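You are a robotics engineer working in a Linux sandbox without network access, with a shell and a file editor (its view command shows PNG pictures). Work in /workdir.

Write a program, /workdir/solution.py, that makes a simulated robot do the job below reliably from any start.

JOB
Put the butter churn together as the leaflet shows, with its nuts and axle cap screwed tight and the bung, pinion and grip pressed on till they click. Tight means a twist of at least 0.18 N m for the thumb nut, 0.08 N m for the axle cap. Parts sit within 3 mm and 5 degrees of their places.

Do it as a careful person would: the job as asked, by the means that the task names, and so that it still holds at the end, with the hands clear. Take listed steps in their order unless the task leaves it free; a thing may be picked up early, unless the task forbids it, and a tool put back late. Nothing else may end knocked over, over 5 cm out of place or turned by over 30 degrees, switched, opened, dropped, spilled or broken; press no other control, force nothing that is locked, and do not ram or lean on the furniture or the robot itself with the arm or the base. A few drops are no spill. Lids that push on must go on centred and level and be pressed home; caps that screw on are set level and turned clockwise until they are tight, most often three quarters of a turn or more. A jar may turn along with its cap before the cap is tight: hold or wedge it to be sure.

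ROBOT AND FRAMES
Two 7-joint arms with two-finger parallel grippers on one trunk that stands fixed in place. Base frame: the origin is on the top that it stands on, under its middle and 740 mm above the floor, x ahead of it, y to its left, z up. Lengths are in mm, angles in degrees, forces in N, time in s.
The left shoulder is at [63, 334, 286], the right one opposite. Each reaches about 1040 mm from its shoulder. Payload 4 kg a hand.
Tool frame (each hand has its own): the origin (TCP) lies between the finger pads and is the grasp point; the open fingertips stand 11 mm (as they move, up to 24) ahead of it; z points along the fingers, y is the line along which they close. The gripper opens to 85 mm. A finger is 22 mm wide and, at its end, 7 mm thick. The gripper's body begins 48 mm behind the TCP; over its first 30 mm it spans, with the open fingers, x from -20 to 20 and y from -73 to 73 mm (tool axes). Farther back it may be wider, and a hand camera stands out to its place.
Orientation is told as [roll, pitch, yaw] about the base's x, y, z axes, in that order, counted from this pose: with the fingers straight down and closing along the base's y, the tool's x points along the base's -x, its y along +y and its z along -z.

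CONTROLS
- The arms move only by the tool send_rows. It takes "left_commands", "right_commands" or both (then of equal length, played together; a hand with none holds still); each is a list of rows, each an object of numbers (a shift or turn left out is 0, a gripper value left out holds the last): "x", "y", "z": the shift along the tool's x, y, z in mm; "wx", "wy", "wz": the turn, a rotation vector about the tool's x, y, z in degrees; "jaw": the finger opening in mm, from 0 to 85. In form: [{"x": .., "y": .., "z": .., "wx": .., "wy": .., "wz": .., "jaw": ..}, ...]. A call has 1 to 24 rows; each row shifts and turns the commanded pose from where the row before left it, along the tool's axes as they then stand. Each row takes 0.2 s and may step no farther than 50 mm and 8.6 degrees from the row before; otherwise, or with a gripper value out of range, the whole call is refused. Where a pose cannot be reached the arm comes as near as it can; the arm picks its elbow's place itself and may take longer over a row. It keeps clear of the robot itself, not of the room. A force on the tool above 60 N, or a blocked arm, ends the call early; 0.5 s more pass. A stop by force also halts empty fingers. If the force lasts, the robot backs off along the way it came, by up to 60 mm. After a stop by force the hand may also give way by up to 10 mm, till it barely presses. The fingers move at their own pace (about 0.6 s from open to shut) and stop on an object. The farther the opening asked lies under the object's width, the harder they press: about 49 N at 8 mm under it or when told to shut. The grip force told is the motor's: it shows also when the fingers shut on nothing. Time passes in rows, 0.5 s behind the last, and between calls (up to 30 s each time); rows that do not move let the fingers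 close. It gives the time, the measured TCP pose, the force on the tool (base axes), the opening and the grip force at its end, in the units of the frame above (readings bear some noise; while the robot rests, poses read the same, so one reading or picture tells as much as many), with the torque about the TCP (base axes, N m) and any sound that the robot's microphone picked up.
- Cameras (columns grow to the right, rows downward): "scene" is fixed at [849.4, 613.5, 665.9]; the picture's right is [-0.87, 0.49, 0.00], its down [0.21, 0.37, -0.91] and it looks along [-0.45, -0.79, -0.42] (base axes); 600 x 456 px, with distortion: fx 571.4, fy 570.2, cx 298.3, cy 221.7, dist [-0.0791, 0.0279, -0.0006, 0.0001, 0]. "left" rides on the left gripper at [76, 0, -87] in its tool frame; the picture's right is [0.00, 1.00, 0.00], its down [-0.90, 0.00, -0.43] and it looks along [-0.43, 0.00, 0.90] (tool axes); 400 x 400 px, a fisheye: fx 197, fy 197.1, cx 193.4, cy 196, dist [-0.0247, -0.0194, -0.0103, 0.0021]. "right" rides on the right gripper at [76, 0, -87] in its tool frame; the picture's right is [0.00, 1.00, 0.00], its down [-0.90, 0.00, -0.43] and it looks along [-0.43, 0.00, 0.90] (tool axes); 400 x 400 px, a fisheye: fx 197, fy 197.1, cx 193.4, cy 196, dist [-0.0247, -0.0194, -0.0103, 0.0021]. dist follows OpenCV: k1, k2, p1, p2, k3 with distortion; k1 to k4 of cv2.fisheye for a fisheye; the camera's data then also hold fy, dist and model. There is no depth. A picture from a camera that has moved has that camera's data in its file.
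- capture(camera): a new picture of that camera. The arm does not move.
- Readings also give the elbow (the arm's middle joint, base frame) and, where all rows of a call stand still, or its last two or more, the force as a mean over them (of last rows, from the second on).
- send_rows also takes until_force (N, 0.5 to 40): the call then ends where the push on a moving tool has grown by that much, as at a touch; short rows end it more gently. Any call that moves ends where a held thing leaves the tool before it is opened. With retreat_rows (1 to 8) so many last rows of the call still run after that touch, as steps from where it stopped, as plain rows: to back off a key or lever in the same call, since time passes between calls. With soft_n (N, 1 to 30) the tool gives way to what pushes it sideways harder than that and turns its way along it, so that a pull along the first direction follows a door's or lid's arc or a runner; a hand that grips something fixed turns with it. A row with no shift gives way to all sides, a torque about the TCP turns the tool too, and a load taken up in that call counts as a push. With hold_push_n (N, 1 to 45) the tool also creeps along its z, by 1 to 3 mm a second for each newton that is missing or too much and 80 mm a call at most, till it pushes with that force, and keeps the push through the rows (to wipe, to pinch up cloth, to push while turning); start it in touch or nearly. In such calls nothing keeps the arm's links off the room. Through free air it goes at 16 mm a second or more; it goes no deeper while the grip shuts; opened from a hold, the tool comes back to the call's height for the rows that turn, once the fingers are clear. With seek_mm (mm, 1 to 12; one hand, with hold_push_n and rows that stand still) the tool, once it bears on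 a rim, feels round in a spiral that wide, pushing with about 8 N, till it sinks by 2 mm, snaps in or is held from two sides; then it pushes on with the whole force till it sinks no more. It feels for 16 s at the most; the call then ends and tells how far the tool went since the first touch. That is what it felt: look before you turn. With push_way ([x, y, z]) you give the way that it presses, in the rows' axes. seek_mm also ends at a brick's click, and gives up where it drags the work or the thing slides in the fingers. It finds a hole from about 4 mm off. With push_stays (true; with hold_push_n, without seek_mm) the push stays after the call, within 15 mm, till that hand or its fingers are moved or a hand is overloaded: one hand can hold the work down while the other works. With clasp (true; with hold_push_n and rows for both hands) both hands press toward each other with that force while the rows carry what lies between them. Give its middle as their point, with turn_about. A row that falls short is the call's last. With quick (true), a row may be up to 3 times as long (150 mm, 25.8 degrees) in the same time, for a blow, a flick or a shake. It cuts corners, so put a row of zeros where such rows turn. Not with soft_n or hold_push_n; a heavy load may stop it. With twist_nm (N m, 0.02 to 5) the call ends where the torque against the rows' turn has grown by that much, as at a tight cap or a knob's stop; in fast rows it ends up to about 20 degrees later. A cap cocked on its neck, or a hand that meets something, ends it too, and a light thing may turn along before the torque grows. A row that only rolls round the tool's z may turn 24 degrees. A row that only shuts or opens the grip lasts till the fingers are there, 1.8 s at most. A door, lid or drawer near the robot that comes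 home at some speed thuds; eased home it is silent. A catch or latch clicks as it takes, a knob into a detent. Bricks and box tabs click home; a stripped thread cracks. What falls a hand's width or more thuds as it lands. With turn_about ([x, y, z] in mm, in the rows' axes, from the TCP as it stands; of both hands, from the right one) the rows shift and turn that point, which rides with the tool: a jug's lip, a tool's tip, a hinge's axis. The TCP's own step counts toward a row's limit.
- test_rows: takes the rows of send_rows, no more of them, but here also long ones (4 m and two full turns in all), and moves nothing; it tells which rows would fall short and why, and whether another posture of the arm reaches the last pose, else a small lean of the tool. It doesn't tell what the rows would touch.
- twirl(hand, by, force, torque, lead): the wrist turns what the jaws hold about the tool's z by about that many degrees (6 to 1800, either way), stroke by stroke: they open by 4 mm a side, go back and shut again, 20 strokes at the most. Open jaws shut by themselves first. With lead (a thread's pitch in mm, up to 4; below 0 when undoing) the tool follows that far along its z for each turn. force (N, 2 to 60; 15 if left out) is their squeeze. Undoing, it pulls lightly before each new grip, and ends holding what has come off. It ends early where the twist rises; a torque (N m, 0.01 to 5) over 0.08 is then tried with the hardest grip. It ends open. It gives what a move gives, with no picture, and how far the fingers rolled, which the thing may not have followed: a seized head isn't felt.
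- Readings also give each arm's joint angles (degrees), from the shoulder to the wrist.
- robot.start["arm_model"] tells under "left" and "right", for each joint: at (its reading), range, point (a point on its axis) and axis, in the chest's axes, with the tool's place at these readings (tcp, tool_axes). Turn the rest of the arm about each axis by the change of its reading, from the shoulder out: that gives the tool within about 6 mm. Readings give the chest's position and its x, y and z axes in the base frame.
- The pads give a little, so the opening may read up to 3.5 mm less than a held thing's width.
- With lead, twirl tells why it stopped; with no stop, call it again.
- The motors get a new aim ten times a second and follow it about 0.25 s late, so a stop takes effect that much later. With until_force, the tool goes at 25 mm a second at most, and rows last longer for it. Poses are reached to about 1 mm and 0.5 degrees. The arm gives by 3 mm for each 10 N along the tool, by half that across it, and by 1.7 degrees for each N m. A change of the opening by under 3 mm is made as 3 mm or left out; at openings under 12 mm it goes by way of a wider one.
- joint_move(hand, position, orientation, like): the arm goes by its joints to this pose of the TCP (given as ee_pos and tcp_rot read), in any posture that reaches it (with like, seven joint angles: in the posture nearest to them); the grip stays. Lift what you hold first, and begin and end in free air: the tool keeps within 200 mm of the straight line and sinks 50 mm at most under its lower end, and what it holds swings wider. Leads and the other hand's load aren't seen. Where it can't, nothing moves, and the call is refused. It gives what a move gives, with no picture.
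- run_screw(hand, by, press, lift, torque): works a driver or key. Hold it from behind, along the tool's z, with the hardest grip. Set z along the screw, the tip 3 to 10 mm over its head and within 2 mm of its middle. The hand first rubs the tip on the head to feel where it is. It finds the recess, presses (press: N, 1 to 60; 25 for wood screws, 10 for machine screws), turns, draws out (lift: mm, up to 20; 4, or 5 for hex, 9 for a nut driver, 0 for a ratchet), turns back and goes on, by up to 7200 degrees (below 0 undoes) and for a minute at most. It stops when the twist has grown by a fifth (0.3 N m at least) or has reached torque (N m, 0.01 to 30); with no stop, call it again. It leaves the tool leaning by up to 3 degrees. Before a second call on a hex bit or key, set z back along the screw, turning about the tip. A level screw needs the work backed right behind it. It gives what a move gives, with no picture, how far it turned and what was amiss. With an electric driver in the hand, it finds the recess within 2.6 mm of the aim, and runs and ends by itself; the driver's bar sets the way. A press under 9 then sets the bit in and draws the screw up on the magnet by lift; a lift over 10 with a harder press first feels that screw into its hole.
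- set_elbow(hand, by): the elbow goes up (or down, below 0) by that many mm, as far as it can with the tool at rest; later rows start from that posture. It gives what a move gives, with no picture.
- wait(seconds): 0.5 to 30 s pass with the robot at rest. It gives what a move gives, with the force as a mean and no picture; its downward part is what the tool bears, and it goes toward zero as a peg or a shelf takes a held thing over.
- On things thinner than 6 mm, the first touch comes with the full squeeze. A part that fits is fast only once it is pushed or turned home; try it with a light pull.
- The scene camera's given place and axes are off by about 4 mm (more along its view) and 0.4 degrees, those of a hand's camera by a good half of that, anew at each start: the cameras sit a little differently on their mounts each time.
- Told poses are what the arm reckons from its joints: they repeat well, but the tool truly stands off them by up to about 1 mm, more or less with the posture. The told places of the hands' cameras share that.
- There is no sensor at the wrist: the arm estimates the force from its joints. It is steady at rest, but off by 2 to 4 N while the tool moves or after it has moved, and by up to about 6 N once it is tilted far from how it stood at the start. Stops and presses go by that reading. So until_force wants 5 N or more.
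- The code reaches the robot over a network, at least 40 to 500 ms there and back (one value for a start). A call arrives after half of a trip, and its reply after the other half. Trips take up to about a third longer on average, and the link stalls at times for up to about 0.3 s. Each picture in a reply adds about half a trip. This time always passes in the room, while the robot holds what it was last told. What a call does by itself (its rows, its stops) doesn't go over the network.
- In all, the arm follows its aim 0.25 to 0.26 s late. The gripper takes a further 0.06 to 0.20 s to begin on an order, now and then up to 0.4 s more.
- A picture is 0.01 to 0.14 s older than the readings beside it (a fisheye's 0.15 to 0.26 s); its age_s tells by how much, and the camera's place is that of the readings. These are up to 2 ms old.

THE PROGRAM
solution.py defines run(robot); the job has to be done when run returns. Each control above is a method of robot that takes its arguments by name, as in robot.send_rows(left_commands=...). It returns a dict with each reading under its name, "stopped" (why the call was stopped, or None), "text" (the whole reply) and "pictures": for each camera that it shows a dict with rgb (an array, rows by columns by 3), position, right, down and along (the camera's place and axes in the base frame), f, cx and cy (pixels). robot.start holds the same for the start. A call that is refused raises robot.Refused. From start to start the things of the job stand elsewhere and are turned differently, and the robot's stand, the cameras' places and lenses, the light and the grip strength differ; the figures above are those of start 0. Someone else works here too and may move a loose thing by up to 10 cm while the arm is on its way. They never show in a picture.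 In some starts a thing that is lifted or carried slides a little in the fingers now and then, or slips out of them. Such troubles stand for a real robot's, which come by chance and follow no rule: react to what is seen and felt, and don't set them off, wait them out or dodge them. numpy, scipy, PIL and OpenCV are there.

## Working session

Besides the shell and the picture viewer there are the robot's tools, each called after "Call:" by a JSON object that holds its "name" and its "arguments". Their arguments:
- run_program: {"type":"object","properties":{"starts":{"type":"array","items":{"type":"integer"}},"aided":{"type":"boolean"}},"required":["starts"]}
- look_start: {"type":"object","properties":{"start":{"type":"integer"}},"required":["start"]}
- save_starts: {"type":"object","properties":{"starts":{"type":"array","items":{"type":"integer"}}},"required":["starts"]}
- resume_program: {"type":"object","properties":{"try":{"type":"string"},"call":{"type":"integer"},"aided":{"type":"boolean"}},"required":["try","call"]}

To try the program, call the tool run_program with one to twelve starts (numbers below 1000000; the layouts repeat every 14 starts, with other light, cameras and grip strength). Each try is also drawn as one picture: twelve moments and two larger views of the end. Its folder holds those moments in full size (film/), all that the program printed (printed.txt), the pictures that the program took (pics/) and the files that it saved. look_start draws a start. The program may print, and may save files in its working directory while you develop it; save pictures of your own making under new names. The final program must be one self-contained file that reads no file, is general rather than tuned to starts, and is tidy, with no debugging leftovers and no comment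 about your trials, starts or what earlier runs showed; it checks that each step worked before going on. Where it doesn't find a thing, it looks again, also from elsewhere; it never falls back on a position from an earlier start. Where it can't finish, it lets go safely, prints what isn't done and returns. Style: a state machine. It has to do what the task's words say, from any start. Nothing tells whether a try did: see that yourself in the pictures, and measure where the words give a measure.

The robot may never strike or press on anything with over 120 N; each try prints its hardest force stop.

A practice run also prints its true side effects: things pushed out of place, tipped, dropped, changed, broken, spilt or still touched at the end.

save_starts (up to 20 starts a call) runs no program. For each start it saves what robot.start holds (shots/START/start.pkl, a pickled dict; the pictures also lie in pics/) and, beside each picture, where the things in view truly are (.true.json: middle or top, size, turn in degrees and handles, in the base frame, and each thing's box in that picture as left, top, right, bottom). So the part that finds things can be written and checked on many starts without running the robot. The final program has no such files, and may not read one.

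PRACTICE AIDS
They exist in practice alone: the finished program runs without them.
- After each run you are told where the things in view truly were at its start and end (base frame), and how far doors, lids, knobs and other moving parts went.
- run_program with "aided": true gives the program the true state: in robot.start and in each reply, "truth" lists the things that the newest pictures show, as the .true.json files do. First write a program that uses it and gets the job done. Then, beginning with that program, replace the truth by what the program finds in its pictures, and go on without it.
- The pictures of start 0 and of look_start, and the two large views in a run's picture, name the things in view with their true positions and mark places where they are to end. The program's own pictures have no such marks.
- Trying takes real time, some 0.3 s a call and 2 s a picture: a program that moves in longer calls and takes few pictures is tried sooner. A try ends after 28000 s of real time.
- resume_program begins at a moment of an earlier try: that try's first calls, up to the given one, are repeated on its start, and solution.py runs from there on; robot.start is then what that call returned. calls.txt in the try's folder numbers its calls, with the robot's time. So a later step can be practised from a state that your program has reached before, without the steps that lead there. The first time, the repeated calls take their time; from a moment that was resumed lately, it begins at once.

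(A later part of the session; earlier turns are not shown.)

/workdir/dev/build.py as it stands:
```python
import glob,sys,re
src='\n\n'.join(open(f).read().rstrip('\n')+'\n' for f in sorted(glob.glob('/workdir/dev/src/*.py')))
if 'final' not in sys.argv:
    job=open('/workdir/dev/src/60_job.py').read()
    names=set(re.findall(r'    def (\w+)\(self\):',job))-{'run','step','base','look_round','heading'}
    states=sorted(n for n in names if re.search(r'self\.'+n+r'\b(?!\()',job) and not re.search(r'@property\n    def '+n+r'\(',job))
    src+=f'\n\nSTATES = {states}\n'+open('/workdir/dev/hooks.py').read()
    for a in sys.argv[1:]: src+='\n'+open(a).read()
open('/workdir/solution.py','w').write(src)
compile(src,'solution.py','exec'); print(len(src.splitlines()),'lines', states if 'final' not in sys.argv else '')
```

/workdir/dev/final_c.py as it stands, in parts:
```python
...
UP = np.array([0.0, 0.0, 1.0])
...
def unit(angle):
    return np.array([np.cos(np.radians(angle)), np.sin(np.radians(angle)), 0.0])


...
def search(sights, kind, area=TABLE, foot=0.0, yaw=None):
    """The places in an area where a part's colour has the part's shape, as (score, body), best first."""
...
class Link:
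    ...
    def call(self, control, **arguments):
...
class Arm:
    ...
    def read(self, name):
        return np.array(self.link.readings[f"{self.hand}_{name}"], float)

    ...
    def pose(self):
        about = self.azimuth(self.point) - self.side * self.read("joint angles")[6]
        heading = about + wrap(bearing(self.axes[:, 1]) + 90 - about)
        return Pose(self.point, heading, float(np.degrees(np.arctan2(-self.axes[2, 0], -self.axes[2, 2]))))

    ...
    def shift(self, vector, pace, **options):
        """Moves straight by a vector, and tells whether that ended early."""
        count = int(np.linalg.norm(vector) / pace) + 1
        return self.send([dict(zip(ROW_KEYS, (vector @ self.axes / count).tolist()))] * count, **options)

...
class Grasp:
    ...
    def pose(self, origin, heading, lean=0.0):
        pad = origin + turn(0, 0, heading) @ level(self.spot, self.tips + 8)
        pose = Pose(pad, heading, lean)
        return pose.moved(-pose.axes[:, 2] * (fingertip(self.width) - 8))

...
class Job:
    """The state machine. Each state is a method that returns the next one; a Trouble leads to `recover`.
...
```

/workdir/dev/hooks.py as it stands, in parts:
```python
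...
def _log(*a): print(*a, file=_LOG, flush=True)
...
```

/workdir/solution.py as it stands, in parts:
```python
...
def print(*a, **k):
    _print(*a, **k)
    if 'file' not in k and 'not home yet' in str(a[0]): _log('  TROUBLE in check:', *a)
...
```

Call:
{"name": "resume_program", "arguments": {"try": "049_start90", "call": 53, "aided": true}}

```text
start 90: the program ran to its end; ended at 86 s after 10 calls; force stops 0; side effects: churn base is still touched; picture: runs/050_start90/film.png
truly, at the start (base frame, mm): churn base middle [203.0, -387.0, 96.0], turned 94.0 degrees; churn jar middle [80.0, -207.0, 48.0], turned 91.0 degrees; paddle dasher middle [112.0, -563.0, 85.0], turned 136.0 degrees; churn lid middle [175.0, -83.0, 13.0], turned 82.0 degrees; pillar middle [99.0, -719.0, 70.0], turned 91.0 degrees; pillar middle [99.0, -667.0, 70.0], turned 91.0 degrees; pillar middle [98.0, -615.0, 70.0], turned 91.0 degrees; gear bridge middle [287.0, -650.0, 10.0], turned 66.0 degrees; bearing bush middle [141.0, -692.0, 20.0], turned 91.0 degrees; gear wheel middle [295.0, -230.0, 12.0], turned 90.0 degrees; filler bung middle [140.0, -640.0, 20.0], turned 91.0 degrees; thumb nut middle [407.0, -475.0, 7.0], turned 120.0 degrees; thumb nut middle [237.0, -512.0, 7.0], turned 98.0 degrees; pinion middle [369.0, -356.0, 12.0], turned 86.0 degrees; axle cap middle [432.0, -306.0, 10.0], turned 87.0 degrees; crank grip middle [435.0, -234.0, 20.0], turned 100.0 degrees
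truly, at the end (base frame, mm): churn base middle [257.0, -375.0, 96.0], turned 83.0 degrees; churn jar middle [80.0, -207.0, 48.0], turned 91.0 degrees; paddle dasher middle [112.0, -563.0, 85.0], turned 136.0 degrees; churn lid middle [175.0, -83.0, 13.0], turned 82.0 degrees; pillar middle [99.0, -719.0, 70.0], turned 91.0 degrees; pillar middle [99.0, -667.0, 70.0], turned 91.0 degrees; pillar middle [98.0, -615.0, 70.0], turned 91.0 degrees; gear bridge middle [287.0, -650.0, 10.0], turned 66.0 degrees; bearing bush middle [141.0, -692.0, 20.0], turned 91.0 degrees; gear wheel middle [295.0, -230.0, 12.0], turned 90.0 degrees; filler bung middle [140.0, -640.0, 20.0], turned 91.0 degrees; thumb nut middle [407.0, -475.0, 7.0], turned 120.0 degrees; thumb nut middle [237.0, -512.0, 7.0], turned 98.0 degrees; pinion middle [369.0, -356.0, 12.0], turned 86.0 degrees; axle cap middle [432.0, -306.0, 10.0], turned 87.0 degrees; crank grip middle [435.0, -234.0, 20.0], turned 100.0 degrees
```

```bash
cd /workdir; cp dev/final_c.py solution.py; cut -c1-170 runs/050_start90/log.txt; echo; python3 - <<'E'
import re,glob
import numpy as np
for d in sorted(glob.glob('/workdir/runs/0[2-4]*/log.txt')):
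    L=open(d).read().split('\n'); st=None; out=[]; cur=None
    for l in L:
        if l and not l.startswith(' '):
            st=l.split()[0]
            if st=='pull_base': cur=[]; out.append(cur)
        if st=='pull_base':
            m=re.search(r'send_(\d+)  \[(.*?)\] h\S+ l(\S+) F\[(.*?)\]',l)
            if m:
                p=[float(x) for x in m.group(2).split()]; F=[float(x) for x in m.group(4).split()]
                if p[2]<60: cur.append((np.hypot(F[0],F[1]),F[2],p[2]))
    if out: print(d.split('/')[-2],' | '.join('h%.0f v%.0f z%.0f'%tuple(np.max(c,0)) for c in out if c),end=' ;; ')
E
```

```text
      . 80.1 wait0 {'seconds': 0.5} [ 287.5 -380.    46.4] h-6.4 l21.9 F[-0.8  0.4  3. ] w0.0 q[3, 36, 18, -11, 17]
    churn base [239.0, -374.0, 96.0] 84.0 0
    pinion [369.0, -356.0, 12.0] 86.0 0
      . 81.5 send_3  [ 293.9 -381.    46.5] h-6.4 l22.4 F[-5.4 -0.8  2.3] w0.0 q[3, 36, 18, -11, 17]
    churn base [239.0, -374.0, 96.0] 84.0 0
    pinion [369.0, -356.0, 12.0] 86.0 0
      . 82.8 send_3  [ 297.3 -380.9   47.6] h-6.4 l23.6 F[-15.5  -0.7   7.5] w0.0 q[3, 37, 18, -11, 17]
    churn base [241.0, -374.0, 96.0] 84.0 0
    pinion [369.0, -356.0, 12.0] 86.0 0
      . 84.1 send_3  [ 305.  -381.6   48.8] h-6.4 l24.0 F[-19.1   2.3  11.1] w0.0 q[3, 38, 18, -11, 17]
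    churn base [248.0, -374.0, 96.0] 84.0 0
    pinion [369.0, -356.0, 12.0] 86.0 0
      . 85.5 send_3  [ 314.8 -382.6   50.8] h-6.4 l24.3 F[-19.8   2.6  16.1] w0.0 q[3, 38, 18, -11, 16]
    churn base [257.0, -375.0, 96.0] 83.0 0
    pinion [369.0, -356.0, 12.0] 86.0 0

020_start14 h19 v15 z51 ;; 020_start15 h22 v16 z51 ;; 020_start16 h19 v16 z59 ;; 020_start17 h22 v12 z59 ;; 020_start18 h20 v12 z51 ;; 020_start20 h23 v14 z52 ;; 020_start21 h19 v12 z50 ;; 020_start22 h20 v15 z52 ;; 020_start23 h22 v15 z51 ;; 020_start24 h22 v10 z50 ;; 020_start25 h19 v12 z51 ;; 020_start26 h19 v16 z51 ;; 022_start27 h19 v14 z59 ;; 022_start28 h22 v17 z51 ;; 022_start29 h21 v12 z51 | h16 v7 z50 ;; 022_start30 h20 v13 z51 | h17 v7 z50 ;; 022_start31 h21 v12 z49 ;; 022_start33 h22 v14 z51 ;; 022_start34 h22 v11 z51 ;; 022_start36 h20 v13 z51 ;; 022_start37 h21 v11 z51 ;; 022_start39 h18 v10 z50 ;; 022_start40 h23 v15 z60 ;; 028_start41 h20 v12 z51 ;; 029_start42 h20 v16 z50 ;; 029_start43 h22 v13 z52 ;; 029_start44 h18 v20 z50 ;; 029_start45 h17 v12 z50 | h15 v4 z50 ;; 029_start46 h22 v15 z51 ;; 029_start47 h22 v15 z51 ;; 029_start48 h17 v13 z52 ;; 029_start49 h23 v14 z51 ;; 029_start50 h22 v14 z52 ;; 029_start51 h17 v14 z50 ;; 029_start52 h18 v8 z49 ;; 029_start53 h20 v13 z50 ;; 030_start14 h22 v12 z50 ;; 030_start16 h20 v15 z51 ;; 030_start26 h20 v16 z52 ;; 030_start30 h20 v13 z50 ;; 030_start40 h21 v15 z51 ;; 030_start45 h19 v14 z49 ;; 030_start54 h19 v14 z51 ;; 030_start55 h18 v10 z59 ;; 030_start56 h21 v12 z50 ;; 030_start57 h21 v14 z51 ;; 030_start58 h18 v11 z51 ;; 030_start59 h18 v11 z50 ;; 036_start200 h22 v15 z51 ;; 036_start201 h18 v16 z51 ;; 036_start202 h22 v14 z52 | h22 v8 z50 ;; 036_start203 h23 v18 z51 ;; 036_start204 h21 v18 z52 ;; 036_start205 h23 v14 z51 ;; 036_start206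 h18 v8 z50 ;; 036_start207 h22 v13 z50 ;; 036_start208 h20 v12 z51 ;; 036_start209 h23 v14 z51 ;; 036_start210 h18 v11 z51 ;; 036_start211 h21 v14 z51 | h19 v6 z50 ;; 044_start1000 h21 v15 z51 ;; 044_start1001 h19 v14 z51 ;; 044_start1014 h21 v13 z51 | h17 v5 z50 ;; 044_start1017 h21 v14 z51 ;; 044_start1026 h20 v13 z51 ;; 044_start1029 h20 v12 z59 ;; 044_start1042 h22 v14 z51 ;; 044_start1045 h21 v11 z51 ;; 044_start1054 h20 v14 z51 ;; 044_start1056 h19 v13 z52 ;; 044_start1059 h19 v13 z51 ;; 044_start1067 h22 v14 z49 ;; 047_start68 h22 v14 z51 ;; 047_start75 h20 v14 z51 ;; 
```

```bash
cd /workdir; cat > dev/pulltest.py <<'E'
def run(robot):
    j = _J[0] = Job(robot); arm = j.arm = j.right
    _log([l for l in robot.start['text'].split('\n') if not l.startswith(('left', 'chest'))])
    j.link.call('wait', seconds=0.5)
    def show():
        for t in robot.capture(camera='right')['truth']:
            if t['name'] == 'churn base': _log('   ', t['name'], t['centre'], t['yaw'], t['tilt'], t['foot_top_z'])
    show()
    forward = unit(arm.pose.heading)
    try:
        arm.shift(4 * UP - 15 * forward, 6); show()
    except Trouble as e: _log(e)
E
python3 dev/build.py dev/pulltest.py >/dev/null
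```

```text
(no output)
```

Call:
{"name": "resume_program", "arguments": {"try": "049_start90", "call": 56, "aided": true}}

```text
start 90: the program ran to its end; ended at 85 s after 4 calls; force stops 1, the hardest at 60 N; side effects: none; picture: runs/051_start90/film.png
truly, at the start (base frame, mm): churn base middle [203.0, -387.0, 96.0], turned 94.0 degrees; churn jar middle [80.0, -207.0, 48.0], turned 91.0 degrees; paddle dasher middle [112.0, -563.0, 85.0], turned 136.0 degrees; churn lid middle [175.0, -83.0, 13.0], turned 82.0 degrees; pillar middle [99.0, -719.0, 70.0], turned 91.0 degrees; pillar middle [99.0, -667.0, 70.0], turned 91.0 degrees; pillar middle [98.0, -615.0, 70.0], turned 91.0 degrees; gear bridge middle [287.0, -650.0, 10.0], turned 66.0 degrees; bearing bush middle [141.0, -692.0, 20.0], turned 91.0 degrees; gear wheel middle [295.0, -230.0, 12.0], turned 90.0 degrees; filler bung middle [140.0, -640.0, 20.0], turned 91.0 degrees; thumb nut middle [407.0, -475.0, 7.0], turned 120.0 degrees; thumb nut middle [237.0, -512.0, 7.0], turned 98.0 degrees; pinion middle [369.0, -356.0, 12.0], turned 86.0 degrees; axle cap middle [432.0, -306.0, 10.0], turned 87.0 degrees; crank grip middle [435.0, -234.0, 20.0], turned 100.0 degrees
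truly, at the end (base frame, mm): churn base middle [246.0, -374.0, 96.0], turned 84.0 degrees; churn jar middle [80.0, -207.0, 48.0], turned 91.0 degrees; paddle dasher middle [112.0, -563.0, 85.0], turned 136.0 degrees; churn lid middle [175.0, -83.0, 13.0], turned 82.0 degrees; pillar middle [99.0, -719.0, 70.0], turned 91.0 degrees; pillar middle [99.0, -667.0, 70.0], turned 91.0 degrees; pillar middle [98.0, -615.0, 70.0], turned 91.0 degrees; gear bridge middle [287.0, -650.0, 10.0], turned 66.0 degrees; bearing bush middle [141.0, -692.0, 20.0], turned 91.0 degrees; gear wheel middle [295.0, -230.0, 12.0], turned 90.0 degrees; filler bung middle [140.0, -640.0, 20.0], turned 91.0 degrees; thumb nut middle [407.0, -475.0, 7.0], turned 120.0 degrees; thumb nut middle [237.0, -512.0, 7.0], turned 98.0 degrees; pinion middle [369.0, -356.0, 12.0], turned 86.0 degrees; axle cap middle [432.0, -306.0, 10.0], turned 87.0 degrees; crank grip middle [435.0, -234.0, 20.0], turned 100.0 degrees
```

Call:
{"name": "resume_program", "arguments": {"try": "049_start90", "call": 57, "aided": true}}

```text
start 90: the program ran to its end; ended at 88 s after 4 calls; force stops 1, the hardest at 60 N; side effects: none; picture: runs/052_start90/film.png
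truly, at the start (base frame, mm): churn base middle [203.0, -387.0, 96.0], turned 94.0 degrees; churn jar middle [80.0, -207.0, 48.0], turned 91.0 degrees; paddle dasher middle [112.0, -563.0, 85.0], turned 136.0 degrees; churn lid middle [175.0, -83.0, 13.0], turned 82.0 degrees; pillar middle [99.0, -719.0, 70.0], turned 91.0 degrees; pillar middle [99.0, -667.0, 70.0], turned 91.0 degrees; pillar middle [98.0, -615.0, 70.0], turned 91.0 degrees; gear bridge middle [287.0, -650.0, 10.0], turned 66.0 degrees; bearing bush middle [141.0, -692.0, 20.0], turned 91.0 degrees; gear wheel middle [295.0, -230.0, 12.0], turned 90.0 degrees; filler bung middle [140.0, -640.0, 20.0], turned 91.0 degrees; thumb nut middle [407.0, -475.0, 7.0], turned 120.0 degrees; thumb nut middle [237.0, -512.0, 7.0], turned 98.0 degrees; pinion middle [369.0, -356.0, 12.0], turned 86.0 degrees; axle cap middle [432.0, -306.0, 10.0], turned 87.0 degrees; crank grip middle [435.0, -234.0, 20.0], turned 100.0 degrees
truly, at the end (base frame, mm): churn base middle [246.0, -374.0, 96.0], turned 84.0 degrees; churn jar middle [80.0, -207.0, 48.0], turned 91.0 degrees; paddle dasher middle [112.0, -563.0, 85.0], turned 136.0 degrees; churn lid middle [175.0, -83.0, 13.0], turned 82.0 degrees; pillar middle [99.0, -719.0, 70.0], turned 91.0 degrees; pillar middle [99.0, -667.0, 70.0], turned 91.0 degrees; pillar middle [98.0, -615.0, 70.0], turned 91.0 degrees; gear bridge middle [287.0, -650.0, 10.0], turned 66.0 degrees; bearing bush middle [141.0, -692.0, 20.0], turned 91.0 degrees; gear wheel middle [295.0, -230.0, 12.0], turned 90.0 degrees; filler bung middle [140.0, -640.0, 20.0], turned 91.0 degrees; thumb nut middle [407.0, -475.0, 7.0], turned 120.0 degrees; thumb nut middle [237.0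, -512.0, 7.0], turned 98.0 degrees; pinion middle [369.0, -356.0, 12.0], turned 86.0 degrees; axle cap middle [432.0, -306.0, 10.0], turned 87.0 degrees; crank grip middle [435.0, -234.0, 20.0], turned 100.0 degrees
```

```bash
cd /workdir; cp dev/final_c.py solution.py; for r in runs/05[12]_start90; do echo $r; cut -c1-900 $r/log.txt; done
```

```text
runs/051_start90
['time: 82.7', 'right_ee_pos: [301.2, -381.7, 48.8]', 'right_tcp_rot: [0.1, -24.0, 173.6]', 'right_ft_force: [0.8, -1.2, 2.2]', 'right_wrist_torque: [0.32, 0.01, 0.09]', 'right_grip_width: 0.0', 'right_grasp_force: 32.9', 'right_joint angles: [3.0, 37.6, 18.3, 121.2, -10.7, 47.2, 16.8]', 'right_elbow: [319.3, -321.9, 618.0]', "right joints allow a turn about the tool's z of: [260.0, -250.0]", 'stops so far: 1, the hardest at 60 N', 'stopped in row 2 (right hand): the force on the tool passed its limit at 60 N (the readings are from after the stop); the commanded pose is now the measured one']
      . 83.8 wait0 {'seconds': 0.5} [ 301.3 -381.7   49.3] h-6.4 l23.7 F[ 1.1 -1.1  2.1] w0.0 q[3, 37, 18, -11, 17] stops so far: 1, the hardest at 60 N
    churn base [246.0, -374.0, 96.0] 84.0 0 [0.0, 192.0]
      . 85.2 send_3  [ 286.6 -380.    53.5] h-6.4 l23.7 F[0.  0.8 1.8] w0.0 q[3, 36, 18, -10, 17] stops so far: 1, the hardest at 60 N
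    churn base [246.0, -374.0, 96.0] 84.0 0 [0.0, 192.0]
runs/052_start90
['time: 85.3', 'right_ee_pos: [300.4, -380.7, 241.7]', 'right_tcp_rot: [0.2, -23.6, 173.6]', 'right_ft_force: [-0.2, 0.3, 2.9]', 'right_wrist_torque: [-0.03, 0.14, -0.06]', 'right_grip_width: 0.0', 'right_grasp_force: 32.9', 'right_joint angles: [7.4, 14.4, 21.7, 108.7, -1.8, 81.2, 9.1]', 'right_elbow: [167.3, -321.9, 693.0]', "right joints allow a turn about the tool's z of: [260.0, -170.0]", 'stops so far: 1, the hardest at 60 N']
      . 86.4 wait0 {'seconds': 0.5} [ 300.6 -380.8  240.9] h-6.3 l23.7 F[-0.4  0.4  2.8] w0.0 q[7, 15, 22, -2, 9] stops so far: 1, the hardest at 60 N
    churn base [246.0, -374.0, 96.0] 84.0 0 [0.0, 192.0]
      . 87.8 send_3  [ 286.2 -378.9  244.4] h-6.3 l23.7 F[0.6 0.2 2.9] w0.0 q[8, 12, 22, -1, 8] stops so far: 1, the hardest at 60 N
    churn base [246.0, -374.0, 96.0] 84.0 0 [0.0, 192.0]
```

```bash
cd /workdir; cmp solution.py runs/049_start84/solution.py && echo same; python3 -c "import ast;ast.parse(open('solution.py').read());print('parses')"; grep -n "#" solution.py | grep -v "# ---" | cut -c1-150; grep -nE "open\(|pickle|truth|json" solution.py; ls runs | head -20 | tr '\n' ' '; echo; for d in runs/00[0-9]_* runs/01[0-7]_*; do echo -n "$(basename $d):$(grep -c truth $d/solution.py 2>/dev/null)/$(wc -l < $d/calls.txt 2>/dev/null) "; done
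```

```text
same
parses
148:# Each part's origin is the middle of its foot, and its x axis points to the churn's front.
178:# The parts that can fall over, as they look from any side (the widest drum first), and the tilts at which they lie.
442:# Colours as the middle and spread of (log red/green, log blue/green), counted from the table's own colour.
448:# For each part: its colour, the height at which that shows, and the turns to try.
546:    if yaw is None and kind == "bridge":  # Its arms are nearly alike: only its edges tell which is the short one.
571:        if kind == "pillar":  # It may be on the rack, which has its colour.
655:CRUISE = 215.0  # Whatever hangs no lower than this passes over everything on the table.
656:WOUND = 140.0  # With its first joint turned farther than this, the arm may not get down to the table.
1024:# Beyond these fences stand things that the program does not measure.
1110:# The least colour score and the least share of edges with which a part counts as found, in the order of the search.
002_start1 003_start0 004_start0 005_start8 006_start8 007_start8 008_start7 009_start7 010_start7 011_start7 012_start7 013_start7 014_start7 015_start100 015_start101 015_start102 015_start103 015_start104 015_start105 015_start106 
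002_start1:/ 003_start0:2/2 004_start0:1/33 005_start8:1/49 006_start8:1/41 007_start8:1/51 008_start7:5/170 009_start7:4/224 010_start7:4/252 011_start7:4/359 012_start7:4/434 013_start7:4/523 014_start7:4/638 015_start100:7/43 015_start101:7/43 015_start102:7/43 015_start103:7/43 015_start104:7/43 015_start105:7/43 015_start106:7/43 015_start107:7/43 016_start100:4/116 016_start103:4/116 017_start0:2/276 017_start5:2/336 bash: runs/002_start1/calls.txt: No such file or directory
```

View /workdir/runs/049_start86/film/11_1800s.png

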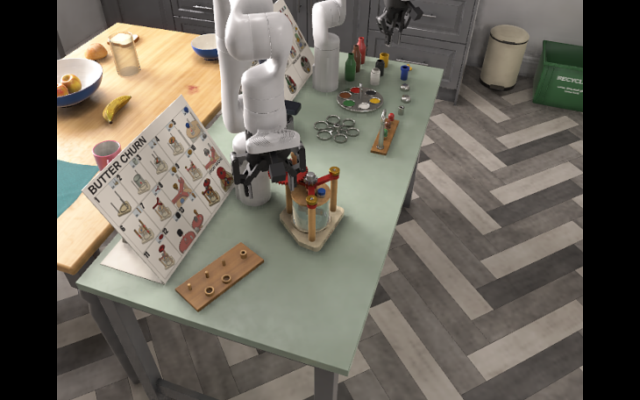

